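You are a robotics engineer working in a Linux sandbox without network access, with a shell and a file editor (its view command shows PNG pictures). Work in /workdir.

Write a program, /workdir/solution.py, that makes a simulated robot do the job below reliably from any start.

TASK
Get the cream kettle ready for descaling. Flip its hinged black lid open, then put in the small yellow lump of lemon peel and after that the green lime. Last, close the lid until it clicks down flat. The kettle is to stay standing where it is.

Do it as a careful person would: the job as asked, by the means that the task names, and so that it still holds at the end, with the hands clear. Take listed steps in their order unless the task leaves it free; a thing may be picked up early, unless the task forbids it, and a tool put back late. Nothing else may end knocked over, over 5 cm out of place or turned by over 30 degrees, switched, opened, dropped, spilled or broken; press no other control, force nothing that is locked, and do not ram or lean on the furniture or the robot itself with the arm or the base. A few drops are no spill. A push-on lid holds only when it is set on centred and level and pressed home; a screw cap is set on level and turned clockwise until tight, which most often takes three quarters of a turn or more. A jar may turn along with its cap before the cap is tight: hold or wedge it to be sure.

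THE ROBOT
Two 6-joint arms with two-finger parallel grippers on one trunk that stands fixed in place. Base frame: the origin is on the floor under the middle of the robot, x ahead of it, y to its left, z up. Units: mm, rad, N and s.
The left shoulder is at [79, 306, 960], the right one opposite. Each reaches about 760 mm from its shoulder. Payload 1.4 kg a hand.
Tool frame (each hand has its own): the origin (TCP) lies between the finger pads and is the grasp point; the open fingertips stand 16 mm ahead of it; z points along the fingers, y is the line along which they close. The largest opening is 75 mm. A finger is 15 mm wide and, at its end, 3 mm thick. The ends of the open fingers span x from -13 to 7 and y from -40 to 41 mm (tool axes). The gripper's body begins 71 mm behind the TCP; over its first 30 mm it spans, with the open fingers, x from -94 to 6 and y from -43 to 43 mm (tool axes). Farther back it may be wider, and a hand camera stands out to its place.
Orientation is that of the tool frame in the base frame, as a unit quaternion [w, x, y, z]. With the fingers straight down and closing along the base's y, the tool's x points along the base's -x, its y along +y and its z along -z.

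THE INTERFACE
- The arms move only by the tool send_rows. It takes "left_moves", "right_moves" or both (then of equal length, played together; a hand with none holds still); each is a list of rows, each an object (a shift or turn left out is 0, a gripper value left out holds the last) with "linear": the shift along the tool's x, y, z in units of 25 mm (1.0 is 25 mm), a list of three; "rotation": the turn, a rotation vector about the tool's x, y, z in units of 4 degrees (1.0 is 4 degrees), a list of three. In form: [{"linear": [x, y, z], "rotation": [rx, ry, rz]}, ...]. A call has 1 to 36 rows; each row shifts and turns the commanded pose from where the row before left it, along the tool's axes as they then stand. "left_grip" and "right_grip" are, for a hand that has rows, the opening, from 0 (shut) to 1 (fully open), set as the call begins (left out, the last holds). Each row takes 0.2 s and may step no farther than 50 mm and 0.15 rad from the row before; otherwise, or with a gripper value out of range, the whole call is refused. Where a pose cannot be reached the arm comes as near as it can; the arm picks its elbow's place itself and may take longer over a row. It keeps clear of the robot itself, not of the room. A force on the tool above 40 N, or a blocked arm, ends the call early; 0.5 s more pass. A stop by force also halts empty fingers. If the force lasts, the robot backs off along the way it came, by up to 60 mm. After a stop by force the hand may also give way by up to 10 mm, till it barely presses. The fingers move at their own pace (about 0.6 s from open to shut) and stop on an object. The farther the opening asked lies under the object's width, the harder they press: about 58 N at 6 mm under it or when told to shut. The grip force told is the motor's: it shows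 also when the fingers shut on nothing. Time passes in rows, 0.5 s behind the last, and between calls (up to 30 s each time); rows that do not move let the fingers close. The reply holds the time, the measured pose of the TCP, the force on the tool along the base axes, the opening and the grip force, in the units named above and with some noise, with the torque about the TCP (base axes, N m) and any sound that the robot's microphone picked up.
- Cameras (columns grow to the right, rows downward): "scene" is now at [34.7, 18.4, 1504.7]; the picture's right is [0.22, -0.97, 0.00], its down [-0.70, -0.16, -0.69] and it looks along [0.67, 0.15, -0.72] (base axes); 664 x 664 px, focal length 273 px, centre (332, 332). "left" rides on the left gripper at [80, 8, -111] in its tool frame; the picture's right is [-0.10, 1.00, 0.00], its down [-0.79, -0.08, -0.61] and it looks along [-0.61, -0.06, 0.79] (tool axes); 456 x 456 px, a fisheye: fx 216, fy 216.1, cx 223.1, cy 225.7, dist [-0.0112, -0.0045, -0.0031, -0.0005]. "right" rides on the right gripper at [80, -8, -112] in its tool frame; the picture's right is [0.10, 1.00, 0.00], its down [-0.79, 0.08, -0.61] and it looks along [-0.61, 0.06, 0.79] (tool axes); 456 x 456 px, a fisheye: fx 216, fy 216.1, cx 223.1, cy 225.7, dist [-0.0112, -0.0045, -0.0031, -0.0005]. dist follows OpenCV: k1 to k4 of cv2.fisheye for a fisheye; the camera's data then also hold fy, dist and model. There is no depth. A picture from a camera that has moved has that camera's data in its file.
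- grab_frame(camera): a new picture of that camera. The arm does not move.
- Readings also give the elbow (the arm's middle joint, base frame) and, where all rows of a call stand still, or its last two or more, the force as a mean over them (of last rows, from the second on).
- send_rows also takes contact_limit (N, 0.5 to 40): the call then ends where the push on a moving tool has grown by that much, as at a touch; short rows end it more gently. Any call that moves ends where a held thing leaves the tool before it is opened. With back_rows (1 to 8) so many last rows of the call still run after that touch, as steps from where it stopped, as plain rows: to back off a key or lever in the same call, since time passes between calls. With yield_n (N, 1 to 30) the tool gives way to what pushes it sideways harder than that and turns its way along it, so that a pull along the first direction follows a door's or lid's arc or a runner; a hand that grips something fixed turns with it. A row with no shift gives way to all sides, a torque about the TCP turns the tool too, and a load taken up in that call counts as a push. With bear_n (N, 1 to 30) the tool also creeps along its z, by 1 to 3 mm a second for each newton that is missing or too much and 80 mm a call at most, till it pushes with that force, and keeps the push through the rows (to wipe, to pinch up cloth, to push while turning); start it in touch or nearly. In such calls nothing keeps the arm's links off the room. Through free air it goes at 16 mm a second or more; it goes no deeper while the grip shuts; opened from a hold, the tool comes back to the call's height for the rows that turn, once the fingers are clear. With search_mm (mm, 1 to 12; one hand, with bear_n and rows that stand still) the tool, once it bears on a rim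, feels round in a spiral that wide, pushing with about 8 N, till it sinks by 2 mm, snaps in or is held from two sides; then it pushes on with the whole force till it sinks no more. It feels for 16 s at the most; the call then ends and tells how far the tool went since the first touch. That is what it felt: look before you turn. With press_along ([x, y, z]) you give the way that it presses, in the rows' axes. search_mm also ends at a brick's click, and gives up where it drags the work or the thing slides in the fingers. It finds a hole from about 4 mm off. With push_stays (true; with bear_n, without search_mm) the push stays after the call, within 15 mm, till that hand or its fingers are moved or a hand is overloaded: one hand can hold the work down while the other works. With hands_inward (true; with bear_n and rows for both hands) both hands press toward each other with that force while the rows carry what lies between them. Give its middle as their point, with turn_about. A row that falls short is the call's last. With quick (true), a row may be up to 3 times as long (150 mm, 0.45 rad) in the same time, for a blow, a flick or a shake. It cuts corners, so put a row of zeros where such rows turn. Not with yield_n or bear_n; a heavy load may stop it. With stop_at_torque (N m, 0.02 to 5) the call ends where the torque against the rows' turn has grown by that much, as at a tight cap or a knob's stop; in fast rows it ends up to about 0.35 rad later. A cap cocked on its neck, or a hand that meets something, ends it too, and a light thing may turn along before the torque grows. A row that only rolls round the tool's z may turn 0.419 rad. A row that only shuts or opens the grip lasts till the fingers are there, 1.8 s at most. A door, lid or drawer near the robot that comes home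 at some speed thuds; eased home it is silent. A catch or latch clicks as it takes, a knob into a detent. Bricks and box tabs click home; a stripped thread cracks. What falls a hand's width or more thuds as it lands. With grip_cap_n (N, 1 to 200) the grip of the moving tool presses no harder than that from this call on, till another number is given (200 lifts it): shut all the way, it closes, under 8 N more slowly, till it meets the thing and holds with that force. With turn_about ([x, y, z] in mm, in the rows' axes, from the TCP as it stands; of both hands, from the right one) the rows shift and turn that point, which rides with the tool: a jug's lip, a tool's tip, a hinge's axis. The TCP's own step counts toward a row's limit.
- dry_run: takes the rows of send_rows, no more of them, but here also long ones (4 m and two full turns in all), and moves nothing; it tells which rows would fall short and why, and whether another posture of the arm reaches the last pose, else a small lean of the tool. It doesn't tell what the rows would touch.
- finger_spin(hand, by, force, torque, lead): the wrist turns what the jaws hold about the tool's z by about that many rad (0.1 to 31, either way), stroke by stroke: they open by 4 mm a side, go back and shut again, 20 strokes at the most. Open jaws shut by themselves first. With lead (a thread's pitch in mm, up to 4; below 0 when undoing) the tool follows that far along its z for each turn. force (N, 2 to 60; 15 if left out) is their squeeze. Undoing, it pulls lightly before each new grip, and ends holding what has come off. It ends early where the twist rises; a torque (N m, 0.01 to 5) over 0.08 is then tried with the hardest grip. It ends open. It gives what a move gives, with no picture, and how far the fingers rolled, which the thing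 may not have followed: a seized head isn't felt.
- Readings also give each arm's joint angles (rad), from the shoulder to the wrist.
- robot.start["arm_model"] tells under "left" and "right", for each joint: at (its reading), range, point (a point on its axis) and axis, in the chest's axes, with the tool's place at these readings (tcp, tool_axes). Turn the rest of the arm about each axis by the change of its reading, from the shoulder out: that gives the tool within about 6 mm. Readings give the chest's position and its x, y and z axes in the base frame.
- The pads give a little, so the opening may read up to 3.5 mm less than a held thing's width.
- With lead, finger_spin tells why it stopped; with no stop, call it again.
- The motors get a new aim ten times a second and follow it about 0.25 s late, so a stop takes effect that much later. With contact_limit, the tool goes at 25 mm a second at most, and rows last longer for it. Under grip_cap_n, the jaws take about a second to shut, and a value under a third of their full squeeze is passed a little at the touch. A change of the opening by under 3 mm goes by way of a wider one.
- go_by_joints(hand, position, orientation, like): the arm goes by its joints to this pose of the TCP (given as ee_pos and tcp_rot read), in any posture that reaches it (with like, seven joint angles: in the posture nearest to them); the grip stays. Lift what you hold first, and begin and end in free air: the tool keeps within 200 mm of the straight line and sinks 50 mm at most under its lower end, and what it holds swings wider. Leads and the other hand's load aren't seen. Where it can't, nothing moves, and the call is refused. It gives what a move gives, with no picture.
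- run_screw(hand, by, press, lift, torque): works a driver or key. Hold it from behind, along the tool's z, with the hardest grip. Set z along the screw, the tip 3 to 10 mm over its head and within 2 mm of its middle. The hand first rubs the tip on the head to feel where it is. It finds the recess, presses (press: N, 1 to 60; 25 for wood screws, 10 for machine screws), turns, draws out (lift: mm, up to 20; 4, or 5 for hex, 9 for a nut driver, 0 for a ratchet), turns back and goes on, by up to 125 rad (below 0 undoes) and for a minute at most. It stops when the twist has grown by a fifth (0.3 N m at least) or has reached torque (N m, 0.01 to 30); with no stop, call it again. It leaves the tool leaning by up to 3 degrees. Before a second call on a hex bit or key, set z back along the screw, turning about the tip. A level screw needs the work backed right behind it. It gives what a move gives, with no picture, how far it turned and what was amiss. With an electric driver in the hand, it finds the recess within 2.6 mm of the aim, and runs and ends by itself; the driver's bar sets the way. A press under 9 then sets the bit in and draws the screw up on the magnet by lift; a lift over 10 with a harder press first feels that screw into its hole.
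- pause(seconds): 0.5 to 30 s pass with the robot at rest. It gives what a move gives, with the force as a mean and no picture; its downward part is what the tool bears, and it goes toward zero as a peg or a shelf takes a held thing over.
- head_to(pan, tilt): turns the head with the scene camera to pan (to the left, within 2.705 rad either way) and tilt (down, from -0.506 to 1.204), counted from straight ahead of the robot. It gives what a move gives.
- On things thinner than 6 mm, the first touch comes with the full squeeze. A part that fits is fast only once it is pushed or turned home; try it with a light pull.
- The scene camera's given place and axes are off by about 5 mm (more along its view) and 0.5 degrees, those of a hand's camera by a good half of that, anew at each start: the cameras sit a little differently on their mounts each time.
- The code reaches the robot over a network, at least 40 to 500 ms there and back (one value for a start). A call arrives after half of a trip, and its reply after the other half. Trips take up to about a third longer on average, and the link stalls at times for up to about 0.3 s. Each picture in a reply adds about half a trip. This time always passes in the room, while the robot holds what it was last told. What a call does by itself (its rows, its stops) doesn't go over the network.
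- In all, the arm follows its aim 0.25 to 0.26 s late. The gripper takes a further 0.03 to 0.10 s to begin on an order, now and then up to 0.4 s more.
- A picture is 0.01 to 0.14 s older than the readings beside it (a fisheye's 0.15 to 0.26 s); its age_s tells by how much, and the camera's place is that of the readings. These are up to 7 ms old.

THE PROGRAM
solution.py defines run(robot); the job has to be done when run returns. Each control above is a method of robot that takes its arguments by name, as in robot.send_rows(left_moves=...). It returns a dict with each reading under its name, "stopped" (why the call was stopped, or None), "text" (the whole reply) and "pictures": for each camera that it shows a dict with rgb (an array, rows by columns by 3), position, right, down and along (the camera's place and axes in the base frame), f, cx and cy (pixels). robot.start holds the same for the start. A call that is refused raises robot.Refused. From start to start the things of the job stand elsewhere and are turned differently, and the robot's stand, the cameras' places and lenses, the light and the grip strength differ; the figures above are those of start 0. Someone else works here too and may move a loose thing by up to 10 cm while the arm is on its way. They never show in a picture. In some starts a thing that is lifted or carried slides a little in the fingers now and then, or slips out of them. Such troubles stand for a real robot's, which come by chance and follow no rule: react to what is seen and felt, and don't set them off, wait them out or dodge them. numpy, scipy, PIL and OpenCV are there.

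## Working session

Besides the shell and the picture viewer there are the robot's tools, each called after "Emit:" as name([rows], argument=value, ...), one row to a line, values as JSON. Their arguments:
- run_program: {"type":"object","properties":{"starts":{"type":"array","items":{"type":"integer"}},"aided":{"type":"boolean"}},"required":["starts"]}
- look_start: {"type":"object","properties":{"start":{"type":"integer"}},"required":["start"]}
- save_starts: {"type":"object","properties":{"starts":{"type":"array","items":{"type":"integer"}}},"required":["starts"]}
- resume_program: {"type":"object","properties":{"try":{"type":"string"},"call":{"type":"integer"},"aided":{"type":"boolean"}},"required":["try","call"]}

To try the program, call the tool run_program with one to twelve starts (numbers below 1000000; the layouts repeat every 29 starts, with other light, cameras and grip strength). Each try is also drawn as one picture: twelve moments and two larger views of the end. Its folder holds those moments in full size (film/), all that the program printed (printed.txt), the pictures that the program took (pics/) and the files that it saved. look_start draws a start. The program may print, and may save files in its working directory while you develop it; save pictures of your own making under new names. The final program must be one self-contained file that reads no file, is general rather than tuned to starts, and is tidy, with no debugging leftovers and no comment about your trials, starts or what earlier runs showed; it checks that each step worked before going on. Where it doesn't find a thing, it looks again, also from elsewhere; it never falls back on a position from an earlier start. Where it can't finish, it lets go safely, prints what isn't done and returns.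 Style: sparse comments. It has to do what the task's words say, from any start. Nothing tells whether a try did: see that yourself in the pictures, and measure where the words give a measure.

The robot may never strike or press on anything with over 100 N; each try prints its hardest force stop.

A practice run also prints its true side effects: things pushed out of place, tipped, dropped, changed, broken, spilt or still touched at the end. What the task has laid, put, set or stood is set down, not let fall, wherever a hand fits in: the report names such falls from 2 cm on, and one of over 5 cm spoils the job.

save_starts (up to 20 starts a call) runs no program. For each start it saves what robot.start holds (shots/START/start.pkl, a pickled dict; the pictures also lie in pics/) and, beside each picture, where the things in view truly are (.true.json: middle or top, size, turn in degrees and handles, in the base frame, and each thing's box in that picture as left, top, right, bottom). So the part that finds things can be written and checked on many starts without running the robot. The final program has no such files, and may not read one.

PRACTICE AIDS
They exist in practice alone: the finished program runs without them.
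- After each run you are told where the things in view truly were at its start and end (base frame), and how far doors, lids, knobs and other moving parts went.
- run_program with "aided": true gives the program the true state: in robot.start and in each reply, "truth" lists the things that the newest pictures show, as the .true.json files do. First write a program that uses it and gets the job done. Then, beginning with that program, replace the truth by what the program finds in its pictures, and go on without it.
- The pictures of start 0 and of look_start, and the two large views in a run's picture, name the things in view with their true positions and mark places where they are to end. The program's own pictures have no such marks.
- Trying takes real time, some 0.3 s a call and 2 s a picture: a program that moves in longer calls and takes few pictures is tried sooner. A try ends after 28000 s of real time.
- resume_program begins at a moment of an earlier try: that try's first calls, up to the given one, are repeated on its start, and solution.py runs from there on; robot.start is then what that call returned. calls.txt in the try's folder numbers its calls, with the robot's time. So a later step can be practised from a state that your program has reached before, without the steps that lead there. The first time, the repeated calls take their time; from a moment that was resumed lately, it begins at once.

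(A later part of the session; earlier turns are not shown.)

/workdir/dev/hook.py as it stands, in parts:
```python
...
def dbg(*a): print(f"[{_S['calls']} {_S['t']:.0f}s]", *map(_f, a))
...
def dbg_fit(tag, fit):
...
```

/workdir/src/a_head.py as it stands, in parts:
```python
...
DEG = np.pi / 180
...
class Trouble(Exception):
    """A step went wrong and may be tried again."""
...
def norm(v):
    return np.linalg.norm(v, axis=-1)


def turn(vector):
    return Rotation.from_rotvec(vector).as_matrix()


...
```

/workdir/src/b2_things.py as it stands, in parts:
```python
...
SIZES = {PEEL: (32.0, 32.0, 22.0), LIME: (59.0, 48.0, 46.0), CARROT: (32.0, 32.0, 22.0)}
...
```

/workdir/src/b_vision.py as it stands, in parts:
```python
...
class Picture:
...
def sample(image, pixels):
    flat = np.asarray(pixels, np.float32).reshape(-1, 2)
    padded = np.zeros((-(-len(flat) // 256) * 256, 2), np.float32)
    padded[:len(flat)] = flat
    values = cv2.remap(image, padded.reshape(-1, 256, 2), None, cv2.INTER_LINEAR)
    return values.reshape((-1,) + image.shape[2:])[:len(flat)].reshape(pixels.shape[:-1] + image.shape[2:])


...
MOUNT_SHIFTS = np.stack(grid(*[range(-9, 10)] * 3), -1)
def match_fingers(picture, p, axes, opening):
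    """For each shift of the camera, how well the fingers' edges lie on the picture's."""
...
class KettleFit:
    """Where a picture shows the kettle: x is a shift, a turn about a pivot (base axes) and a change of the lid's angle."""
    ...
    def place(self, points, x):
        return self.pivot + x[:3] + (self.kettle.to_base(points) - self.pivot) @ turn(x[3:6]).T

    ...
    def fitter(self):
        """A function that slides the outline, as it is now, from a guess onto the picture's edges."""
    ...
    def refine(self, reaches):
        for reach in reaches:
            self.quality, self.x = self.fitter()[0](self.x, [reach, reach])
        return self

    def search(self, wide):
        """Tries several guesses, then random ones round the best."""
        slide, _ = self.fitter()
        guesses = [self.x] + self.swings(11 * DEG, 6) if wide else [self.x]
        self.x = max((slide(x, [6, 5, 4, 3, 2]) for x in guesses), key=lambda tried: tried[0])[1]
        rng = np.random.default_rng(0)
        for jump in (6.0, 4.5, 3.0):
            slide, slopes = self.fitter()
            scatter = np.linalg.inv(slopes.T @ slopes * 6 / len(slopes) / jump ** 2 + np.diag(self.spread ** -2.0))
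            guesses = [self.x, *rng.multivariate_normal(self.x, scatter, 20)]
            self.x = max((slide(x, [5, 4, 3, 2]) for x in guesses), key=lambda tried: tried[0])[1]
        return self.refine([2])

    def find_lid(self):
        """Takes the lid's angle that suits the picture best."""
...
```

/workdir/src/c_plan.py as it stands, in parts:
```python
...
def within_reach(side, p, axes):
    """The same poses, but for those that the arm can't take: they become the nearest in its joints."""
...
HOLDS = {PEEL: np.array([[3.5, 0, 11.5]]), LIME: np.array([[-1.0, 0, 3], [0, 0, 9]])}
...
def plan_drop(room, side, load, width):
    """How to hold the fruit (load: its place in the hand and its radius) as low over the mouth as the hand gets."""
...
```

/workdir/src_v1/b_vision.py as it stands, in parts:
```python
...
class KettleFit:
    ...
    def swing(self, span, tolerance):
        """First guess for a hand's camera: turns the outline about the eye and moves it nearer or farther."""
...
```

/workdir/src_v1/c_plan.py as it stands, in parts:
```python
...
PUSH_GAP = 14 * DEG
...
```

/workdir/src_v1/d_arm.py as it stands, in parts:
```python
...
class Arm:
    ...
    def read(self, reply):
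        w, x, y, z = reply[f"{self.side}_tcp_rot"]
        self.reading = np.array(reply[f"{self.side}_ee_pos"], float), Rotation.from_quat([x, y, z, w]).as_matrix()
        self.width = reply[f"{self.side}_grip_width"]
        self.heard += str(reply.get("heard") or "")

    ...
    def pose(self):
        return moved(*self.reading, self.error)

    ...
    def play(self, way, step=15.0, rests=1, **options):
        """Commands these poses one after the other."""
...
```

```bash
cd /workdir && cat src/d_arm.py src/e_job.py dev/hook.py
```

```text
# ---------------------------------------------------------------- moving an arm

PARKED = np.array([0.7, -0.1, 1.6, 1.1, 0.0, 0.0])
REST = {"linear": [0.0, 0.0, 0.0]}


def moved(p, axes, change):
    return p + change[:3], turn(change[3:]) @ axes


class Arm:
    """Takes true poses, and allows for the error of its readings and for its lag behind the command."""

    def __init__(self, robot, side, room):
        self.robot, self.side, self.room = robot, side, room
        self.error, self.lag = np.zeros(6), np.zeros(6)
        self.load, self.parked, self.heard = None, False, ""
        self.read(robot.start)
        self.command = self.reading

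    def read(self, reply):
        w, x, y, z = reply[f"{self.side}_tcp_rot"]
        self.reading = np.array(reply[f"{self.side}_ee_pos"], float), Rotation.from_quat([x, y, z, w]).as_matrix()
        self.width = reply[f"{self.side}_grip_width"]
        self.heard += str(reply.get("heard") or "")

    @property
    def pose(self):
        return moved(*self.reading, self.error)

    def balls(self):
        return arm_balls(self.side, inverse(self.side, *self.pose)[0], self.width, self.load)

    def look(self):
        picture = Picture(self.robot.grab_frame(camera=self.side)["pictures"][self.side])
        picture.hide(*arm_balls(self.side, inverse(self.side, *self.reading)[0], self.width, self.load))
        for other in self.room.arms.values():
            if other is not self:
                centres, radii = other.balls()
                picture.hide(self.reading[0] + (centres - self.pose[0]) @ turn(self.error[3:]), radii + 3)
        return picture

    def play(self, way, step=15.0, rests=1, **options):
        """Commands these poses one after the other."""
        way = list(way)
        while True:
            rows = []
            while way and len(rows) < 36 - rests:
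                p, axes = self.command
                shift, swing = axes.T @ (way[0][0] - p), turn_of(axes.T @ way[0][1])
                count = max(np.ceil(norm(shift) / step), np.ceil(norm(swing) / 0.14), 1)
                self.command = way.pop(0) if count == 1 else (p + axes @ shift / count, axes @ turn(swing / count))
                rows.append({"linear": (shift / count / 25).tolist(), "rotation": (swing / count / (4 * DEG)).tolist()})
            reply = self.robot.send_rows(**{f"{self.side}_moves": rows + [REST] * (0 if way else rests)}, **options)
            self.read(reply)
            if reply["stopped"] or any("out of reach" in key for key in reply):
                self.command, self.lag = self.reading, np.zeros(6)
            if reply["stopped"]:
                raise Trouble(f"the {self.side} arm was stopped: {reply['stopped']}")
            if not way:
                return

    def grip(self, opening, force=25.0):
        self.play([], rests=2, grip_cap_n=force, **{f"{self.side}_grip": opening / FULL_OPENING})

    def follow(self, p, axes, step=15.0, **options):
        """Goes through one or more poses in straight lines. At a joint's limit it gives up on correcting the turn."""
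        p = np.reshape(p, (-1, 3))
        axes = np.broadcast_to(axes, (len(p), 3, 3))
        change = self.lag - self.error
        for share in (1, 0.7, 0.35, 0):
            places, turned = moved(p, axes, change * [1, 1, 1, share, share, share])
            if inverse(self.side, places, turned)[1].min() > 0.02:
                break
        self.parked = False
        self.play(zip(*within_reach(self.side, places, turned)), step, **options)

    def correct(self, p, axes, gain=1.0):
        """Counts what the hand is short of this pose to its lag; returns the distance."""
        at, facing = self.pose
        miss = np.concatenate([p - at, turn_of(axes @ facing.T)])
        lag = self.lag + gain * miss
        self.lag = np.concatenate([lag[:3] * min(1, 25 / (norm(lag[:3]) + 1e-9)), lag[3:].clip(-0.08, 0.08)])
        return norm(miss[:3])

    def settle(self, p, axes, within=1.5, tries=3, step=15.0):
        self.follow(p, axes, step)
        for _ in range(tries):
            if norm(p - self.pose[0]) < within:
                break
            self.correct(p, axes)
            self.follow(p, axes, step)

    def travel(self, p, axes, opening=None):
        """Goes a long way, round whatever is in the room."""
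        options = {} if opening is None else {f"{self.side}_grip": opening / FULL_OPENING}
        start, end = inverse(self.side, *self.pose)[0], inverse(self.side, p, axes)[0]
        corners = plan_route(self.room, self.side, start, end, max(self.width, opening or 0), self.load)
        if corners is None:
            raise Trouble(f"there is no clear way for the {self.side} arm")
        q = np.concatenate([np.linspace(a, b, 60, endpoint=False) for a, b in zip(corners, corners[1:])] + [[end]])
        places, turned, _ = forward(self.side, q)
        swings = Rotation.from_matrix(np.swapaxes(turned[:-1], 1, 2) @ turned[1:]).magnitude()
        rows = np.concatenate([[0], np.cumsum(np.maximum(norm(np.diff(places, axis=0)) / 36, swings / 0.12))])
        share = np.linspace(0, 1, int(1.3 * rows[-1]) + 3)[1:]
        eased = (share - 0.3 * np.sin(2 * np.pi * share) / (2 * np.pi)) * rows[-1]
        places, turned, _ = forward(self.side, np.stack([np.interp(eased, rows, joint) for joint in q.T], -1))
        self.error, self.lag, self.parked = np.zeros(6), np.zeros(6), False
        self.play(zip(*within_reach(self.side, places, turned)), 48.0, **options)

    def park(self):
        if not self.parked:
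            self.travel(*forward(self.side, PARKED * [SIDES[self.side], 1, 1, 1, 1, 1])[:2])
            self.parked = True


# ---------------------------------------------------------------- the job

STAYS_OPEN = 74 * DEG
FLAT = 3 * DEG


class Job:
    def __init__(self, robot):
        self.robot, self.room = robot, Room()
        self.arms = self.room.arms
        self.arms.update({side: Arm(robot, side, self.room) for side in SIDES})
        self.inside = set()
        self.over_mouth = set()
        self.taken_from = self.knob_hold = None

    # Looking

    def survey(self):
        """Parks the hands and sees from the head where things are."""
        for arm in self.arms.values():
            arm.park()
        for pan, tilt in ((None, None), (0.35, 0.75), (-0.35, 0.75), (0.0, 1.0)):
            if pan is not None:
                self.robot.head_to(pan=pan, tilt=tilt)
            picture = Picture(self.robot.grab_frame(camera="scene")["pictures"]["scene"])
            fit = self.room.kettle and fit_from_head(picture, self.room.kettle)
            if not fit or fit.quality < 0.68:
                fit = max([find_kettle(picture), fit or None][:1 + bool(fit)], key=lambda each: each.quality)
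            dbg_fit("survey", fit)  #DEV
            if fit.quality > 0.55:
                self.room.kettle, self.room.things = fit.found(), find_things(picture)
                self.room.posts = find_posts(picture) or self.room.posts
                dbg_room(self.room)  #DEV
                return
        raise Trouble("the kettle is not to be seen")

    def sight_kettle(self, arm, first=False, lid_spread=1e-4):
        """Learns from a hand's camera how that hand truly stands to the kettle."""
        picture = arm.look()
        x = [*(-turn(-arm.error[3:]) @ arm.error[:3]), *-arm.error[3:], 0]
        spread = [10, 10, 10, 0.06, 0.06, 0.06, lid_spread]
        fits = [KettleFit(picture, self.room.kettle, arm.reading[0], spread, x).refine([5, 4, 3, 2])]
        if first or fits[0].quality < 0.6:
            fits.append(KettleFit(picture, self.room.kettle, arm.reading[0], spread, x).swing(11 * DEG, 3.5).refine([6, 5, 4, 3, 2]))
        fit = max(fits, key=lambda each: each.quality)
        dbg_fit("sight " + arm.side, fit)  #DEV
        if fit.quality < 0.4 or norm(fit.x[:3]) > 40:
            raise Trouble("the hand's camera doesn't show the kettle where it was")
        arm.error = np.concatenate([-turn(-fit.x[3:6]) @ fit.x[:3], -fit.x[3:6]])
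        return fit

    def sight_fruit(self, arm, name, within):
        """The same, for a fruit on the counter."""
        picture, thing = arm.look(), self.room.things[name]
        expected = thing.centre - arm.error[:3]
        blobs = [(blob.doubt(name, blob.eye + blob.ray * norm(expected - blob.eye)), blob) for blob in find_blobs(picture)
                 if norm(blob.by_size(name) - expected) < within]
        doubt, blob = min(blobs, key=lambda each: each[0], default=(np.inf, None))
        dbg("sight fruit", name, doubt, blob and thing.centre - blob.by_size(name), blob and (blob.major / blob.minor, blob.on_light, blob.green_to_red, blob.vividness))  #DEV
        if doubt > 14:
            raise Trouble(f"the {name} is not where it was")
        arm.error[:3] = thing.centre - blob.by_size(name)

    def sight_load(self, arm, name, picture):
        """Checks that the hand still has the fruit, and notes where in the fingers."""
        p, axes = arm.reading
        expected = p + axes @ arm.load[:3]
        seen = [blob.eye + blob.ray * norm(expected - blob.eye) for blob in find_blobs(picture)
                if norm(blob.by_size(name) - expected) < 40]
        if seen:
            arm.load[:3] = axes.T @ (min(seen, key=lambda centre: norm(centre - expected)) - p)
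        dbg("load", len(seen), arm.load, arm.width)  #DEV
        self.feel_load(arm, name)

    def feel_load(self, arm, name):
        if arm.width < 0.55 * SIZES[name][2]:
            arm.load = None
            raise Trouble(f"the hand doesn't have the {name}")

    def look_round(self, name):
        """Looks for a fruit with the hands' cameras, from both sides of the kettle. True if it is found."""
        for side, (p, axes) in [(side, view) for side in SIDES for view in plan_views(self.room, side)]:
            arm = self.arms[side]
            for other in self.arms.values():
                if other is not arm:
                    other.park()
            arm.travel(p, axes)
            try:
                picture = self.sight_kettle(arm, first=True).picture
            except Trouble:
                picture = arm.look()
            picture.position, picture.axes = (arm.pose[0] + turn(arm.error[3:]) @ (picture.position - arm.reading[0]),
                                              turn(arm.error[3:]) @ picture.axes)
            seen = find_things(picture)
            if name in seen:
                self.room.things[name] = seen[name]
                arm.park()
                return True
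        return False

    # The lid

    def take_knob(self, arm, hold):
        kettle = self.room.kettle
        loose = 0.06 if kettle.lid > FLAT else 1e-4
        for first, back in ((True, 1.0), (False, 0.35)):
            p, axes = (v[0] for v in knob_poses(kettle, *hold, [kettle.lid]))
            if first:
                arm.travel(p + axes @ BACK_OFF, axes, KNOB_OPENING)
            else:
                arm.settle(p + back * axes @ BACK_OFF, axes, within=4, tries=1)
            kettle.lid = self.sight_kettle(arm, first, loose).lid
        arm.settle(*(v[0] for v in knob_poses(kettle, *hold, [kettle.lid])), step=8)
        dbg_look(arm, "at knob")  #DEV
        arm.grip(0, 15)
        if not 15 < arm.width < 30:
            raise Trouble("the fingers missed the knob")
        self.knob_hold = arm, hold

    def swing_lid(self, goal):
        """Turns the lid by the knob in a few stretches, between which the hand's lag is taken up."""
        (arm, hold), kettle = self.knob_hold, self.room.kettle
        for end in np.linspace(kettle.lid, goal, int(abs(goal - kettle.lid) / (22 * DEG)) + 2)[1:]:
            p, axes = knob_poses(kettle, *hold, np.linspace(kettle.lid, end, int(abs(end - kettle.lid) / (3 * DEG)) + 2)[1:])
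            arm.follow(p, axes, rests=0)
            kettle.lid = end
            if arm.width < 8:
                raise Trouble("the knob slipped out of the fingers")
            dbg("swing", end / DEG, p[-1] - arm.pose[0])  #DEV
            arm.correct(p[-1], axes[-1], 0.8)
        arm.settle(p[-1], axes[-1], within=2.5, tries=1)

    def leave_knob(self):
        arm, self.knob_hold = self.knob_hold[0], None
        arm.grip(KNOB_OPENING)
        p, axes = arm.pose
        arm.follow(p + axes @ BACK_OFF, axes)
        return arm

    def open_with_two_hands(self, plan):
        kettle, pusher = self.room.kettle, self.arms[plan.side]
        handover = plan.lift.hold[3]
        self.take_knob(self.arms[plan.lift.side], plan.lift.hold)
        self.swing_lid(handover)
        p, axes = push_poses(kettle, plan.axes, plan.sideways, [handover - PUSH_GAP, handover - 3 * DEG])
        ahead = axes[0, :, 2]
        pusher.travel(p[0] - 75 * ahead, axes[0], 0)
        self.sight_kettle(pusher, True, 0.06)
        pusher.settle(p[0] - 40 * ahead, axes[0], within=3, tries=1)
        self.sight_kettle(pusher, False, 0.06)
        pusher.settle(p[0], axes[0], within=3, tries=1, step=8)
        pusher.follow(p[1], axes[1], 5)
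        dbg_look(pusher, "under lid")  #DEV
        self.leave_knob().park()
        kettle.lid = handover
        for goal in (84 * DEG, 89 * DEG, 94 * DEG):
            p, axes = push_poses(kettle, plan.axes, plan.sideways, np.linspace(kettle.lid, goal, 12))
            pusher.follow(p, axes, 6)
            pusher.settle(p[-1], axes[-1], within=2.5, tries=1, step=6)
            p, axes = push_poses(kettle, plan.axes, plan.sideways, [60 * DEG])
            pusher.follow(p, axes, 8, rests=3)
            kettle.lid = LID_OPEN
            if self.lid_seen_by(pusher) > STAYS_OPEN:
                break
            kettle.lid = 60 * DEG
        pusher.follow(p[0] - 75 * ahead, axes[0])

    def lid_seen_by(self, arm):
        picture = arm.look()
        x = [*(-turn(-arm.error[3:]) @ arm.error[:3]), *-arm.error[3:], 0]
        fit = KettleFit(picture, self.room.kettle, arm.reading[0], [10, 10, 10, 0.06, 0.06, 0.06, 0.1], x)
        fit.refine([5, 4]).find_lid().refine([4, 3, 2])
        dbg_fit("lid by " + arm.side, fit)  #DEV
        return fit.lid

    def open_lid(self):
        if self.room.kettle.lid > STAYS_OPEN:
            return
        self.room.kettle.lid = 0.0
        plan = cheapest(plan_knob(self.room, side, LID_OPEN) for side in SIDES)
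        pair = cheapest(plan_two_hands(self.room, side) for side in SIDES) if plan.cost > 3 else Plan()
        dbg("open", vars(plan), vars(pair))  #DEV
        if pair.cost + 1 < plan.cost:
            self.open_with_two_hands(pair)
        elif plan.cost < np.inf:
            self.take_knob(self.arms[plan.side], plan.hold)
            self.swing_lid(LID_OPEN)
            self.leave_knob()
        else:
            raise Trouble("no hand can swing the lid")
        self.survey()
        if self.room.kettle.lid < STAYS_OPEN:
            raise Trouble("the lid didn't stay open")

    def close_by_hook(self, plan):
        arm, kettle = self.arms[plan.side], self.room.kettle
        p, axes = hook_poses(kettle, *plan.hook)
        arm.travel(p[0], axes[0], FULL_OPENING)
        kettle.lid = self.sight_kettle(arm, True, 0.06).lid
        p, axes = hook_poses(kettle, *plan.hook)
        arm.settle((p[0] + p[1]) / 2, axes[0], within=3, tries=1)
        kettle.lid = self.sight_kettle(arm, False, 0.06).lid
        p, axes = hook_poses(kettle, *plan.hook)
        arm.settle(p[1], axes[1], within=2, tries=2, step=8)
        dbg_look(arm, "hook")  #DEV
        arm.follow(p[2:], axes[2:], 5, rests=3)
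        kettle.lid = 0.0
        return arm

    def press_lid(self):
        plan = cheapest(plan_press(self.room, side) for side in SIDES)
        if plan.cost == np.inf:
            raise Trouble("no hand can press the lid")
        arm = self.arms[plan.side]
        for other in self.arms.values():
            if other is not arm:
                other.park()
        arm.travel(plan.p[0], plan.axes, 10)
        self.sight_kettle(arm, True, 0.05)
        arm.settle(plan.p[0] - 20 * UP, plan.axes)
        arm.follow(plan.p[1] - 6 * UP, plan.axes, 4, contact_limit=18)
        arm.follow(plan.p[0], plan.axes)
        return arm

    def close_lid(self):
        for arm in self.arms.values():
            arm.heard = ""
        if self.room.kettle.lid > 45 * DEG:
            plan = cheapest(plan_knob(self.room, side, LID_OPEN) for side in SIDES)
            hook = cheapest(plan_hook(self.room, side) for side in SIDES) if plan.cost > 3 else Plan()
            dbg("close", vars(plan), vars(hook))  #DEV
            if hook.cost + 1 < plan.cost:
                arm = self.close_by_hook(hook)
            elif plan.cost < np.inf:
                self.take_knob(self.arms[plan.side], plan.hold)
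                self.swing_lid(0.0)
                for beyond in (-2 * DEG, -4 * DEG):
                    if "click" not in self.knob_hold[0].heard:
                        self.swing_lid(beyond)
                self.room.kettle.lid = 0.0
                arm = self.leave_knob()
            else:
                raise Trouble("no hand can swing the lid")
        else:
            arm = self.press_lid()
        lid = self.lid_seen_by(arm)
        if lid > FLAT * (2 if "click" in arm.heard else 1):
            raise Trouble("the lid isn't down flat")
        self.survey()
        if self.room.kettle.lid > 15 * DEG:
            raise Trouble("the lid isn't shut")

    # The fruit

    def pick(self, name, plan):
        arm, thing = self.arms[plan.side], self.room.things[name]
        p = grasp_point(thing, plan.axes, plan.depth, plan.opening)
        hover = hover_over(p, plan.axes)
        arm.travel(hover, plan.axes, plan.opening)
        self.sight_fruit(arm, name, 50)
        arm.settle(p + 0.45 * (hover - p), plan.axes, within=3, tries=1)
        self.sight_fruit(arm, name, 25)
        arm.settle(p + 0.15 * (hover - p), plan.axes, tries=2, step=8)
        arm.follow(p, plan.axes, 5)
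        self.sight_fruit(arm, name, 25)
        dbg("at fruit", p - arm.pose[0], plan.axes.T @ (p - arm.pose[0]))  #DEV
        if norm(p - arm.pose[0]) > 3:
            arm.settle(p, plan.axes, within=2.5, tries=1, step=5)
        arm.grip(0)
        if not 0.8 * thing.size[2] < arm.width < thing.size[0] + 5:
            raise Trouble(f"the fingers missed the {name}")
        held = arm.pose[1].T @ (thing.centre - arm.pose[0]) * [1, 0, 1]
        arm.load, self.taken_from = np.append(held, thing.size[0] / 2), self.room.things.pop(name)
        arm.follow(np.array([p + 15 * UP, hover]), plan.axes, 10)
        self.sight_load(arm, name, arm.look())
        return arm

    def set_down(self, arm, thing):
        """Lays the fruit that the arm holds on the counter, where thing is."""
        self.room.things[thing.name] = thing
        plan = plan_pick(self.room, arm.side, thing.name)
        del self.room.things[thing.name]
        if plan.cost == np.inf:
            raise Trouble(f"there is no place to lay the {thing.name}")
        p = thing.centre - plan.axes @ arm.load[:3]
        error = arm.error * [0, 0, 1, 0, 0, 0]
        arm.travel(hover_over(p, plan.axes), plan.axes)
        arm.error = error
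        arm.settle(p + 12 * UP, plan.axes, within=3, tries=1)
        arm.follow(p - 2 * UP, plan.axes, 4)
        arm.grip(plan.opening)
        arm.load = None
        arm.follow(hover_over(p, plan.axes), plan.axes, 10)

    def fetch(self, name):
        """Returns an arm that holds the fruit and can bring it to the kettle, or None if the fruit is nowhere."""
        for _ in range(7):
            if name not in self.room.things and not self.look_round(name):
                return None
            picks = [plan_pick(self.room, side, name) for side in SIDES]
            drops = [plan_drop(self.room, side, SIZES[name], np.array([0.0, 0.0, 4.0])) for side in SIDES]
            dbg("fetch", name, [p.cost for p in picks], [d.cost for d in drops])  #DEV
            pick, drop = min(zip(picks, drops), key=lambda pair: pair[0].cost + pair[1].cost)
            if pick.cost + drop.cost < np.inf:
                dbg_plan(pick)  #DEV
                return self.pick(name, pick)
            pick = cheapest(picks)
            if pick.cost < np.inf:
                spot = plan_relay(self.room, name)
                self.set_down(self.pick(name, pick), spot)
            else:
                self.drag(name)
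            self.survey()
        raise Trouble(f"the {name} is out of reach")

    def drag(self, name):
        raise Trouble(f"the {name} is out of reach")

    def drop(self, arm, name):
        kettle = self.room.kettle
        plan = plan_drop(self.room, arm.side, SIZES[name], arm.load[:3])
        if plan.cost == np.inf:
            self.set_down(arm, self.taken_from)
            raise Trouble(f"the {arm.side} hand can't bring the {name} to the kettle")
        dbg_plan(plan)  #DEV
        way, axes = drop_poses(kettle, plan.place, plan.axes, arm.load[:3])
        arm.travel(way[0], plan.axes)
        self.sight_load(arm, name, self.sight_kettle(arm, True, 0.03).picture)
        arm.settle(way[1], plan.axes, within=4, tries=1)
        self.sight_load(arm, name, self.sight_kettle(arm, False, 0.03).picture)
        way, axes = drop_poses(kettle, plan.place, plan.axes, arm.load[:3])
        self.over_mouth.add(name)
        arm.follow(way[2:], axes[2:], 12)
        arm.settle(way[3], plan.axes, within=3, tries=2)
        dbg_look(arm, "release")  #DEV
        self.feel_load(arm, name)
        arm.grip(plan.opening)
        arm.load = None
        arm.play([], rests=2)
        arm.follow(way[2::-1], axes[2::-1])

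    def put_in(self, name):
        self.open_lid()
        arm = next((arm for arm in self.arms.values() if arm.load is not None), None) or self.fetch(name)
        if arm is not None:
            self.drop(arm, name)
            self.survey()
        if name in self.room.things or name not in self.over_mouth:
            self.over_mouth.discard(name)
            raise Trouble(f"the {name} is not in the kettle")

    # Going on after trouble

    def raise_hands(self):
        self.robot.head_to(pan=0.0, tilt=0.82)
        for arm in self.arms.values():
            p, axes = arm.pose
            if p[2] < COUNTER + 60:
                arm.follow([p[0], p[1], COUNTER + 70], axes, 30, rests=0)
        self.survey()

    def recover(self):
        """Lets go of the lid, backs the hands away from what they are at, and looks again."""
        if self.knob_hold:
            if self.knob_hold[0].width > 8 and 0 < self.room.kettle.lid < STAYS_OPEN:
                self.swing_lid(0.0)
            self.leave_knob()
        for arm in self.arms.values():
            if not arm.parked:
                if arm.load is not None and arm.width < 12:
                    arm.load = None
                if arm.load is None and 3 < arm.width < KNOB_OPENING - 10:
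                    arm.grip(KNOB_OPENING)
                arm.follow(*plan_escape(self.room, arm.side, *arm.pose, arm.width, arm.load))
        self.survey()

    def attempt(self, step, tries=6):
        for count in range(tries):
            try:
                if count:
                    self.recover()
                step()
                return True
            except (Trouble, self.robot.Refused) as trouble:
                print(f"{trouble}")
        return False

    def let_go(self):
        self.recover()
        for arm in self.arms.values():
            if arm.load is not None:
                self.set_down(arm, self.taken_from)
                arm.park()


def run(robot):
    job = Job(robot)
    steps = {"find the kettle": job.raise_hands, "open the lid": job.open_lid,
             "put in the lemon peel": lambda: job.put_in(PEEL), "put in the lime": lambda: job.put_in(LIME),
             "close the lid": job.close_lid}
    for done, step in enumerate(steps.values()):
        if not job.attempt(step):
            job.attempt(job.let_go, 2)
            print("Not done: " + ", ".join(list(steps)[done:]) + ".")
            return
    print("Done: the lemon peel and the lime are in the kettle, and its lid is shut.")


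# ---- dev only
import pickle, time, traceback
np.set_printoptions(precision=1, suppress=True, linewidth=200)
_S = dict(truth={}, n=0, t=0, fits=[], calls=0)
def _f(x):
    if isinstance(x, (float, np.floating)): return f"{x:.2f}"
    if isinstance(x, dict): return "{" + " ".join(f"{k}={_f(v)}" for k, v in x.items()) + "}"
    if isinstance(x, (list, tuple)): return "(" + " ".join(map(_f, x)) + ")"
    if isinstance(x, np.ndarray) and x.shape == (3, 3): return _ang(x)
    if isinstance(x, Plan): return _f(vars(x))
    return str(x)
def _ang(R):
    h = np.arctan2(R[1, 2], R[0, 2]); p = -np.arcsin(R[2, 2]); L = aim(h, p).T @ R
    return "hpr" + str(np.round(np.degrees([h, p, np.arctan2(L[1, 0], L[0, 0])])).astype(int).tolist())
def dbg(*a): print(f"[{_S['calls']} {_S['t']:.0f}s]", *map(_f, a))
def dbg_plan(p): dbg("plan", p)
def _truth():
    T = _S['truth']; o = ''
    if 'kettle' in T:
        k = T['kettle']; y = k['yaw'] * DEG
        o += f" TRUE foot {np.array(k['centre']) - [31 * np.cos(y), 31 * np.sin(y), 98]} yaw {k['yaw']:.0f}"
    if 'kettle lid' in T: o += f" lid {T['kettle lid']['now']}"
    return o
def dbg_fit(tag, fit):
    dbg(tag, f"q {fit.quality:.2f} lq {fit.lid_quality:.2f} shift {fit.x[:3]} turn {fit.x[3:6] / DEG} lid {fit.lid / DEG:.1f}" + _truth())
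    if hasattr(fit, 'debug'):
        points, part, pixels, normals, miss, w = fit.debug
        im = cv2.resize(fit.picture.rgb[:, :, ::-1].astype(np.uint8), None, fx=2, fy=2)
        im[cv2.resize(fit.picture.usable, None, fx=2, fy=2) == 0, 0] = 120
        for p, m, ww in zip(pixels, miss, w):
            cv2.circle(im, tuple(int(v) for v in np.round(2 * p + .5)), 1, (0, 255, 0) if abs(m) < 1.3 and ww > .3 else (0, 0, 255), -1)
        if fit.picture.dist is None:
            c = (2 * pixels.mean(0)).astype(int); im = im[max(c[1] - 250, 0):c[1] + 250, max(c[0] - 250, 0):c[0] + 250]
        else: im = im[::-1, ::-1]
        cv2.imwrite(f"fit_{_S['calls']:03d}.jpg", im)
    _S['fits'].append(dict(call=_S['calls'], tag=tag, kettle=(fit.kettle.foot, fit.kettle.yaw, fit.kettle.lid), pivot=fit.pivot, x=fit.x, spread=fit.spread,
                           data=_S['pic'], usable=np.packbits(fit.picture.usable), truth=dict(_S['truth']), quality=fit.quality))
def dbg_room(r):
    dbg("room", r.kettle.foot, f"yaw {r.kettle.yaw / DEG:.1f}", {n: (t.centre, _S['truth'].get(n, {}).get('centre')) for n, t in r.things.items()})
def dbg_look(arm, tag):
    if LOOKS: arm.robot.grab_frame(camera=arm.side); dbg(tag, _truth())
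class _Spy:
    def __init__(s, r): s.r = r; s.start = r.start; s.Refused = r.Refused
    def __getattr__(s, name):
        def call(**k):
            o = getattr(s.r, name)(**k); _S['calls'] += 1; _S['t'] = o.get('time', _S['t'])
            if o.get('pictures'):
                _S['pic'] = list(o['pictures'].values())[0]
                for t in o.get('truth') or []: _S['truth'][t['name']] = t
            odd = [key for key in o if 'reach' in key]
            if name == 'send_rows':
                side = 'left' if 'left_moves' in k else 'right'
                if VERBOSE or o['stopped'] or odd or o.get('heard') or side + '_grip' in k:
                    dbg('  ', side, len(k[side + '_moves']), 'rows', np.array(o[side + '_ee_pos']), 'F', np.array(o[side + '_force']), 'w', o[side + '_grip_width'], o.get('heard') or '', o['stopped'] or '', odd or '')
            return o
        return call
_run = run
def run(robot):
    t0 = time.process_time()
    try: _run(_Spy(robot))
    except Exception: print(traceback.format_exc())
    finally:
        pickle.dump(_S['fits'], open('fits.pkl', 'wb')); print('cpu', round(time.process_time() - t0), 'calls', _S['calls'], 'time', _S['t'])
```

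```bash
cd /workdir && cat dev/lib.py dev/t_scene2.py dev/t_plan.py dev/t_drop.py dev/t_two.py dev/t_things.py dev/t_mount3.py dev/mv.py; ls runs
```

```text
import sys,pickle,json,time,glob,os
exec(''.join(open('/workdir/src/'+f).read() for f in ['a_head.py','b_vision.py','b2_things.py','c_plan.py']))
np.set_printoptions(precision=1,suppress=True,linewidth=170)
def load_pic(png):
    d=json.load(open(png[:-4]+'.json'));d['rgb']=cv2.imread(png)[:,:,::-1];return d
def sheet(T,cols,f='/workdir/dev/v.png'):
    T=list(T)
    while len(T)%cols:T.append(np.zeros_like(T[0]))
    cv2.imwrite(f,np.vstack([np.hstack(T[j:j+cols]) for j in range(0,len(T),cols)]))
def wrap(a): return (a+np.pi)%(2*np.pi)-np.pi
def draw(fit,size=900,half=None,top=False,tag=''):
    points,part,pixels,normals,miss,w=fit.debug
    sel=pixels[part<=NECK] if top else pixels
    c=(sel.min(0)+sel.max(0))/2;half=half or (sel.max(0)-sel.min(0)).max()/2+12;k=size/2/half
    s=-1 if fit.picture.dist is not None else 1
    M=np.array([[s*k,0,size/2-s*k*c[0]],[0,s*k,size/2-s*k*c[1]]],float)
    im=cv2.warpAffine((255*(fit.picture.rgb[:,:,::-1]/255)**0.7).astype(np.uint8),M,(size,size),flags=cv2.INTER_CUBIC)
    for p,m,ww in zip(pixels,miss,w):
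        cv2.circle(im,tuple(np.round(M@[p[0],p[1],1]).astype(int)),2,(0,255,0) if abs(m)<1.3 and ww>.3 else (0,0,255),-1)
    cv2.putText(im,tag+f' q{fit.quality:.2f}',(5,20),0,0.7,(0,255,255),2)
    return im
def fit_of(rec):
    pic=Picture(rec['data']);pic.usable=np.unpackbits(rec['usable'])[:pic.usable.size].reshape(pic.usable.shape)
    return KettleFit(pic,Kettle(*rec['kettle']),rec['pivot'],rec['spread'],rec['x'])
def use(name):
    exec(open('/workdir/dev/'+name+'.py').read().split("\nif __name__")[0],globals())
if 'LID_CLOUD' not in globals(): use('shape')
exec(open('dev/t_scene.py').read().split("if __name__")[0])
import os
from multiprocessing import Pool
def one(i):
    s=pickle.load(open(f'shots/{i}/start.pkl','rb'));tk=true_kettle(json.load(open(f'shots/{i}/pics/000_scene.true.json'))['things'])
    t0=time.time();fit=find_kettle(Picture(s['pictures']['scene']))
    e=np.r_[fit.kettle.foot+fit.x[:3]-tk.foot,wrap(fit.kettle.yaw+fit.x[5]-tk.yaw)/DEG]
    return i,e,fit.lid,fit.quality,time.time()-t0,draw(fit),tk.yaw
with Pool(2) as p: R=p.map(one,sorted(int(x) for x in os.listdir('shots')))
T=[]
for i,e,lid,q,t,im,y in R:
    if norm(e[:3])>17 or abs(e[3])>4 or lid>.1 or q<.66: print(i,i%29,e,round(lid/DEG),round(q,2),round(y/DEG));T.append(im)
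E=np.array([r[1] for r in R]);print(E.mean(0),E.std(0),np.median([r[3] for r in R]),np.mean([r[4] for r in R]))
Y=np.array([r[6] for r in R])/DEG
print([(a,np.round(E[(Y>=a)&(Y<a+45),3].mean(),1),np.round(E[(Y>=a)&(Y<a+45),3].std(),1)) for a in range(-180,180,45) if ((Y>=a)&(Y<a+45)).any()])
if T: sheet(T[:6],3)
exec(open('/workdir/dev/lib.py').read())
from multiprocessing import Pool
def room_of(i):
    T={t['name']:t for t in json.load(open(f'/workdir/shots/{i}/pics/000_scene.true.json'))['things']}
    k=T['kettle'];y=k['yaw']*DEG
    r=Room();r.kettle=Kettle(np.array(k['centre'])-[31*np.cos(y),31*np.sin(y),98],y)
    r.things={n:Thing(n,[*t['centre'][:2],COUNTER+WAIST[n]],t['yaw']*DEG) for n,t in T.items() if n in SIZES}
    r.posts=find_posts(Picture(load_pic(f'/workdir/shots/{i}/pics/000_scene.png')))
    return r
def ang(R): 
    M=R;h=np.arctan2(M[1,2],M[0,2]);p=-np.arcsin(M[2,2]);L=aim(h,p).T@R
    return ','.join(map(str,np.round(np.degrees([h,p,np.arctan2(L[1,0],L[0,0])])).astype(int).tolist()))
def xy(p):return f'{p[0]:.0f},{p[1]:.0f}'
def one(i):
    r=room_of(i);t0=time.time();s=f'{i} K {xy(r.kettle.foot)} y{r.kettle.yaw/DEG:.0f} '
    a=cheapest(plan_knob(r,sd,LID_OPEN) for sd in SIDES)
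    s+=f'knob {a.cost:.1f} '+(f'{a.side[0]} {np.round(np.array(a.hold[:3])/DEG).astype(int)}' if a.cost<99 else '')
    if a.cost>1.5:
        b=cheapest(plan_two_hands(r,sd) for sd in SIDES)
        s+=f' two {b.cost:.1f} '+(f'{b.lift.side[0]} {np.round(np.array(b.lift.hold)/DEG).astype(int)} {ang(b.axes)}' if b.cost<99 else '')
    r.kettle.lid=LID_OPEN
    if a.cost>1.5:
        b=cheapest(plan_hook(r,sd) for sd in SIDES);s+=f' hook {b.cost:.1f} '+(f'{b.side[0]} {np.array(b.hook)/DEG}' if b.cost<99 else '')
    for n,sd in((PEEL,'left'),(LIME,'right')):
        b=plan_pick(r,sd,n);s+=f' | {xy(r.things[n].centre)} {b.cost:.1f} '+(f'{ang(b.axes)} {b.opening:.0f}' if b.cost<99 else '')
        b=plan_drop(r,sd,SIZES[n],HOLDS[n][0]);s+=f' drop {b.cost:.1f} '+(f'{ang(b.axes)} h{b.place[2]-RIM:.0f}' if b.cost<99 else '')
    return s+f' {time.time()-t0:.0f}s'
if __name__=='__main__':
    print('\n'.join(Pool(2).map(one,list(map(int,sys.argv[1:])) or range(29))))
exec(open('/workdir/dev/lib.py').read());use('t_plan')
def one(i):
    r=room_of(i);r.kettle.lid=LID_OPEN;t0=time.time();s=f'{i} K {xy(r.kettle.foot)} y{r.kettle.yaw/DEG:.0f} '
    for n,sds in((PEEL,('left','right')),(LIME,('right','left'))):
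      s+=' | '
      for sd in sds:
        b=plan_drop(r,sd,np.append(HOLDS[n][0],SIZES[n][0]/2),30 if n==PEEL else 50);s+=f' {sd[0]} {b.cost:.1f} '+(f'{ang(b.axes)} h{b.place[2]-RIM:.0f}' if b.cost<99 else '')
    return s+f' {time.time()-t0:.0f}s'
if __name__=='__main__':
    print('\n'.join(Pool(2).map(one,list(map(int,sys.argv[1:])) or range(29))))
exec(open('/workdir/dev/lib.py').read());use('t_plan')
def one(a):
    i,n=a;r=room_of(i);rng=np.random.default_rng(n);t=time.time()
    if n:r.kettle=Kettle(r.kettle.foot+rng.normal(size=3)*[6,6,0],r.kettle.yaw+rng.normal()*2*DEG)
    b=cheapest(plan_two_hands(r,sd) for sd in SIDES)
    return f'{i} {xy(r.kettle.foot)} two {b.cost:.1f} '+(f'{b.lift.side[0]} {np.round(np.array(b.lift.hold)/DEG).astype(int)} {ang(b.axes)}' if b.cost<99 else '')+f' {time.time()-t:.0f}s'
print('\n'.join(Pool(2).map(one,[(4,0),(5,0),(16,0),(24,0)]+[(22,n) for n in range(8)])))
exec(open('dev/t_scene.py').read().split("if __name__")[0]);exec(open('src/b2_things.py').read())
import os
E={n:[] for n in SIZES};Y=[];t0=time.time()
for i in sorted(int(x) for x in os.listdir('shots')):
    s=pickle.load(open(f'shots/{i}/start.pkl','rb'));T={t['name']:t for t in json.load(open(f'shots/{i}/pics/000_scene.true.json'))['things']}
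    pic=Picture(s['pictures']['scene']);F=find_things(pic)
    for n in SIZES:
        if n in F and n in T:
            e=F[n].centre-T[n]['centre'];E[n].append([*e[:2],F[n].doubt])
            if norm(e)>25 or F[n].doubt>3: print(i,n,e,round(F[n].doubt,1))
            if n==LIME: Y.append(wrap(2*(F[n].yaw-T[n]['yaw']*DEG))/2/DEG)
        elif n in F or (n in T and 'box' in T[n]): print(i,i%29,f'{n[:5]} found={(F[n].centre,F[n].doubt) if n in F else None} true={T[n]["centre"] if n in T else None} ')
    if len(find_posts(pic))!=1: print(i,'posts',find_posts(pic))
for n in E: print(n,np.mean(E[n],0),np.std(E[n],0))
print(np.percentile(np.abs(Y),[50,80,95]),time.time()-t0)
exec(open('/workdir/dev/lib.py').read());use('t_v2')
def mount_of(scores):
    w=np.exp((scores-scores.max())/0.025);return w@MOUNT_SHIFTS/w.sum()
def mounts():
    M={}
    for s in (1,3,13,16,20):
        for side in SIDES:
            sc=[match_fingers(Picture(r['data']),r['pivot'],r['axes'],75) for r in V if r['start']==s and r['side']==side]
            M[s,side]=mount_of(np.mean(sc,0))
            if __name__=='__main__':print(s,side,M[s,side],np.array([norm(mount_of(x)-M[s,side]) for x in sc]))
    return M
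if __name__=='__main__':
    pickle.dump(mounts(),open('/workdir/dev/m5.pkl','wb'))
    X=pickle.load(open('/workdir/dev/mounts.pkl','rb'));E=[];j=0;t=time.time()
    for s in list(range(29))+list(range(1000,1080)):
        st=pickle.load(open(f'/workdir/shots/{s}/start.pkl','rb'))
        for side in SIDES:
            w,x,y,z=st[side+'_tcp_rot'];R=Rotation.from_quat([x,y,z,w]).as_matrix();p=np.array(st[side+'_ee_pos']);pic=Picture(st['pictures'][side])
            m=mount_of(match_fingers(pic,p,R,st[side+'_grip_width']))
            E.append(R.T@(pic.position-p)+m-[80.2,7.8*SIDES[side],-111.7]-X[j,:3]);j+=1
    E=np.array(E);print(E.mean(0),E.std(0),np.sort(norm(E))[-8:],(time.time()-t)/j)
import sys,cv2,numpy as np,glob,os
# mv.py size cols files...  (no turning for fit_*.jpg; hand pngs are turned upright)
sz=int(sys.argv[1]);cols=int(sys.argv[2]);T=[]
for g in sys.argv[3:]:
    im=cv2.imread(g)
    if g.endswith(('left.png','right.png')): im=im[::-1,::-1]
    im=cv2.resize(np.ascontiguousarray(im),(sz,sz),interpolation=cv2.INTER_AREA if im.shape[0]>sz else cv2.INTER_CUBIC)
    cv2.putText(im,g.split('/')[-3 if 'pics' in g else -2][:3]+' '+os.path.basename(g)[:-4],(5,20),0,0.6,(0,255,255),2);T.append(im)
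while len(T)%cols:T.append(np.zeros_like(T[0]))
cv2.imwrite('/workdir/dev/v.png',np.vstack([np.hstack(T[j:j+cols]) for j in range(0,len(T),cols)]))
003_start0
004_start0
005_start0
006_start6
007_start15
008_start0
009_start0
014_start0
015_start1
015_start13
015_start16
015_start20
015_start3
016_start13
```

```bash
cd /workdir && export OMP_NUM_THREADS=1 && head -20 dev/t_scene.py && time python3 dev/t_scene2.py
```

```text
import sys,pickle,json,time,glob
exec(''.join(open(f).read() for f in ['src/a_head.py','src/b_vision.py']))
np.set_printoptions(precision=1,suppress=True,linewidth=170)
def draw(fit,k=4,half=80,up=False):
    points,part,pixels,normals,miss,w=fit.debug
    c=np.round((pixels.min(0)+pixels.max(0))/2).astype(int)
    M=np.array([[k,0,k*(half-c[0])],[0,k,k*(half-c[1])]],float)
    im=cv2.warpAffine(fit.picture.rgb[:,:,::-1].astype(np.uint8),M,(2*half*k,2*half*k),flags=cv2.INTER_CUBIC)
    for p,m,ww in zip(pixels,miss,w):
        cv2.circle(im,tuple(np.round(M@[p[0],p[1],1]).astype(int)),1,(0,255,0) if abs(m)<1.3 and ww>.3 else (0,0,255),-1)
    return np.ascontiguousarray(im[::-1,::-1]) if up else im
def true_kettle(things):
    t={x['name']:x for x in things};k=t['kettle'];y=k['yaw']*DEG
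    return Kettle(np.array(k['centre'])-[31*np.cos(y),31*np.sin(y),98],y,t['kettle lid']['now']*DEG if 'kettle lid' in t else 0)
def wrap(a): return (a+np.pi)%(2*np.pi)-np.pi
def sheet(T,cols,f='dev/v.png'):
    T=list(T)
    while len(T)%cols:T.append(np.zeros_like(T[0]))
    cv2.imwrite(f,np.vstack([np.hstack(T[j:j+cols]) for j in range(0,len(T),cols)]))
if __name__=='__main__':
22 22 [ 4.6 -5.1  5.5  0.9] 11 0.84 -2
1044 0 [ 9.2 15.5 -4.8  1.1] 0 0.92 90
[-0.4  1.   1.5  0.2] [5.5 4.7 3.5 0.6] 0.8971995530720378 1.9451797227247045
[(-180, np.float64(-0.1), np.float64(0.4)), (-135, np.float64(0.2), np.float64(0.3)), (-90, np.float64(-0.0), np.float64(0.3)), (-45, np.float64(0.1), np.float64(0.7)), (0, np.float64(-0.3), np.float64(0.5)), (45, np.float64(0.6), np.float64(0.9)), (90, np.float64(0.6), np.float64(0.4)), (135, np.float64(0.3), np.float64(0.5))]
real	1m50.510s
user	3m31.182s
sys	0m0.693s
```

View /workdir/start0/pics/000_scene.png

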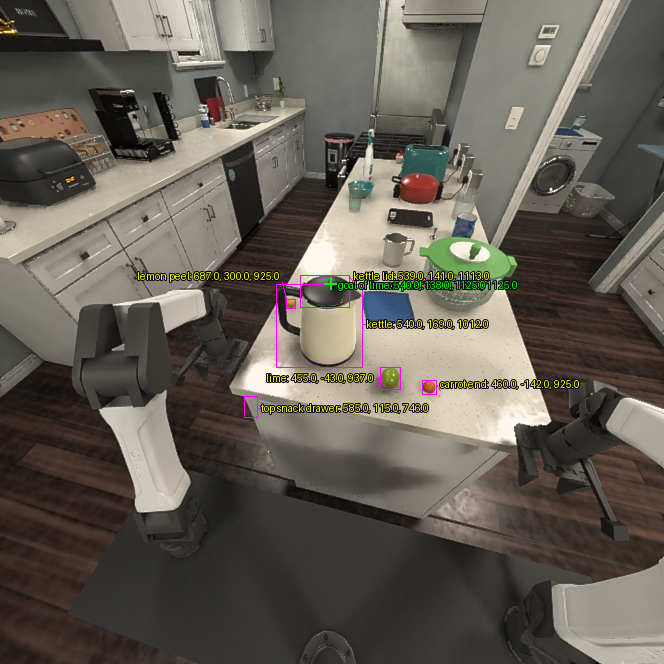

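```bash
cd /workdir && python3 - <<'E'
import re
def sub(f,a,b,n=1):
    s=open(f).read();assert s.count(a)>=1,(f,a);open(f,'w').write(s.replace(a,b) if n==0 else s.replace(a,b,n))
f='src/b_vision.py'
sub(f,"padded = np.zeros((-(-len(flat) // 256) * 256, 2), np.float32)","padded = np.zeros(((len(flat) // 256 + 1) * 256, 2), np.float32)")
sub(f,'''        slide, _ = self.fitter()
        guesses = [self.x] + self.swings''','''        slide, slopes = self.fitter()
        if len(slopes) < 30:
            return self
        guesses = [self.x] + self.swings''')
sub(f,"slopes.T @ slopes * 6 / len(slopes) / jump ** 2","slopes.T @ slopes * 6 / max(len(slopes), 30) / jump ** 2")
f='src/d_arm.py'
sub(f,'''        self.command = self.reading

''','''        self.command = self.reading
        self.matches, self.mount = [], np.zeros(3)
        if side in robot.start["pictures"]:
            self.find_mount(Picture(robot.start["pictures"][side]))

''')
sub(f,'''    def look(self):
        picture = Picture(self.robot.grab_frame(camera=self.side)["pictures"][self.side])
''','''    def find_mount(self, picture):
        """Learns from the first few pictures of the open fingers how far the camera sits off its given place."""
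        if self.load is None and self.width > 45 and len(self.matches) < 4:
            self.matches.append(match_fingers(picture, *self.reading, self.width))
            scores = np.mean(self.matches, 0)
            weights = np.exp((scores - scores.max()) / 0.025)
            self.mount = weights @ MOUNT_SHIFTS / weights.sum()
            dbg("mount", self.side, self.mount, scores.max())  #DEV

    def look(self):
        picture = Picture(self.robot.grab_frame(camera=self.side)["pictures"][self.side])
        self.find_mount(picture)
        picture.position += self.reading[1] @ self.mount
''')
sub(f,'''        self.play(zip(*within_reach(self.side, places, turned)), 48.0, **options)
''','''        self.play(zip(*within_reach(self.side, places, turned)), 48.0, **options)
        if norm(self.pose[0] - p) > 45:
            raise Trouble(f"the {self.side} hand didn't get there")
''')
f='src/e_job.py'
sub(f,'''        picture = arm.look()
        x = [*(-turn(-arm.error[3:]) @ arm.error[:3]), *-arm.error[3:], 0]
        spread = [10, 10, 10, 0.06, 0.06, 0.06, lid_spread]
        fits = [KettleFit(picture, self.room.kettle, arm.reading[0], spread, x).refine([5, 4, 3, 2])]
        if first or fits[0].quality < 0.6:
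            fits.append(KettleFit(picture, self.room.kettle, arm.reading[0], spread, x).swing(11 * DEG, 3.5).refine([6, 5, 4, 3, 2]))
        fit = max(fits, key=lambda each: each.quality)
        dbg_fit("sight " + arm.side, fit)  #DEV
''','''        fit = self.new_fit(arm, lid_spread).search(first)
        if not first and fit.quality < 0.6:
            fit.search(True)
        dbg_fit("sight " + arm.side, fit)  #DEV
''')
sub(f,'''    def sight_kettle(self''','''    def new_fit(self, arm, lid_spread):
        x = [*(-turn(-arm.error[3:]) @ arm.error[:3]), *-arm.error[3:], 0]
        return KettleFit(arm.look(), self.room.kettle, arm.reading[0], [9, 9, 9, 0.05, 0.05, 0.05, lid_spread], x)

    def sight_kettle(self''')
sub(f,'''        picture = arm.look()
        x = [*(-turn(-arm.error[3:]) @ arm.error[:3]), *-arm.error[3:], 0]
        fit = KettleFit(picture, self.room.kettle, arm.reading[0], [10, 10, 10, 0.06, 0.06, 0.06, 0.1], x)
        fit.refine([5, 4]).find_lid().refine([4, 3, 2])
''','''        fit = self.new_fit(arm, 0.1).search(False).find_lid().refine([4, 3, 2])
''')
sub(f,"[handover - PUSH_GAP, handover - 3 * DEG]","[plan.entry, handover - 3 * DEG]")
sub(f,"plan.axes, plan.depth, plan.opening)","plan.axes, plan.held, plan.opening)")
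sub(f,"plan_drop(self.room, side, SIZES[name], np.array([0.0, 0.0, 4.0]))","plan_drop(self.room, side, np.append(HOLDS[name][0], SIZES[name][0] / 2), SIZES[name][1])")
sub(f,"plan_drop(self.room, arm.side, SIZES[name], arm.load[:3])","plan_drop(self.room, arm.side, arm.load, arm.width)")
sub('dev/hook.py',' lq {fit.lid_quality:.2f}','')
E
./build.sh 0 1
```

```text
1615 lines
```

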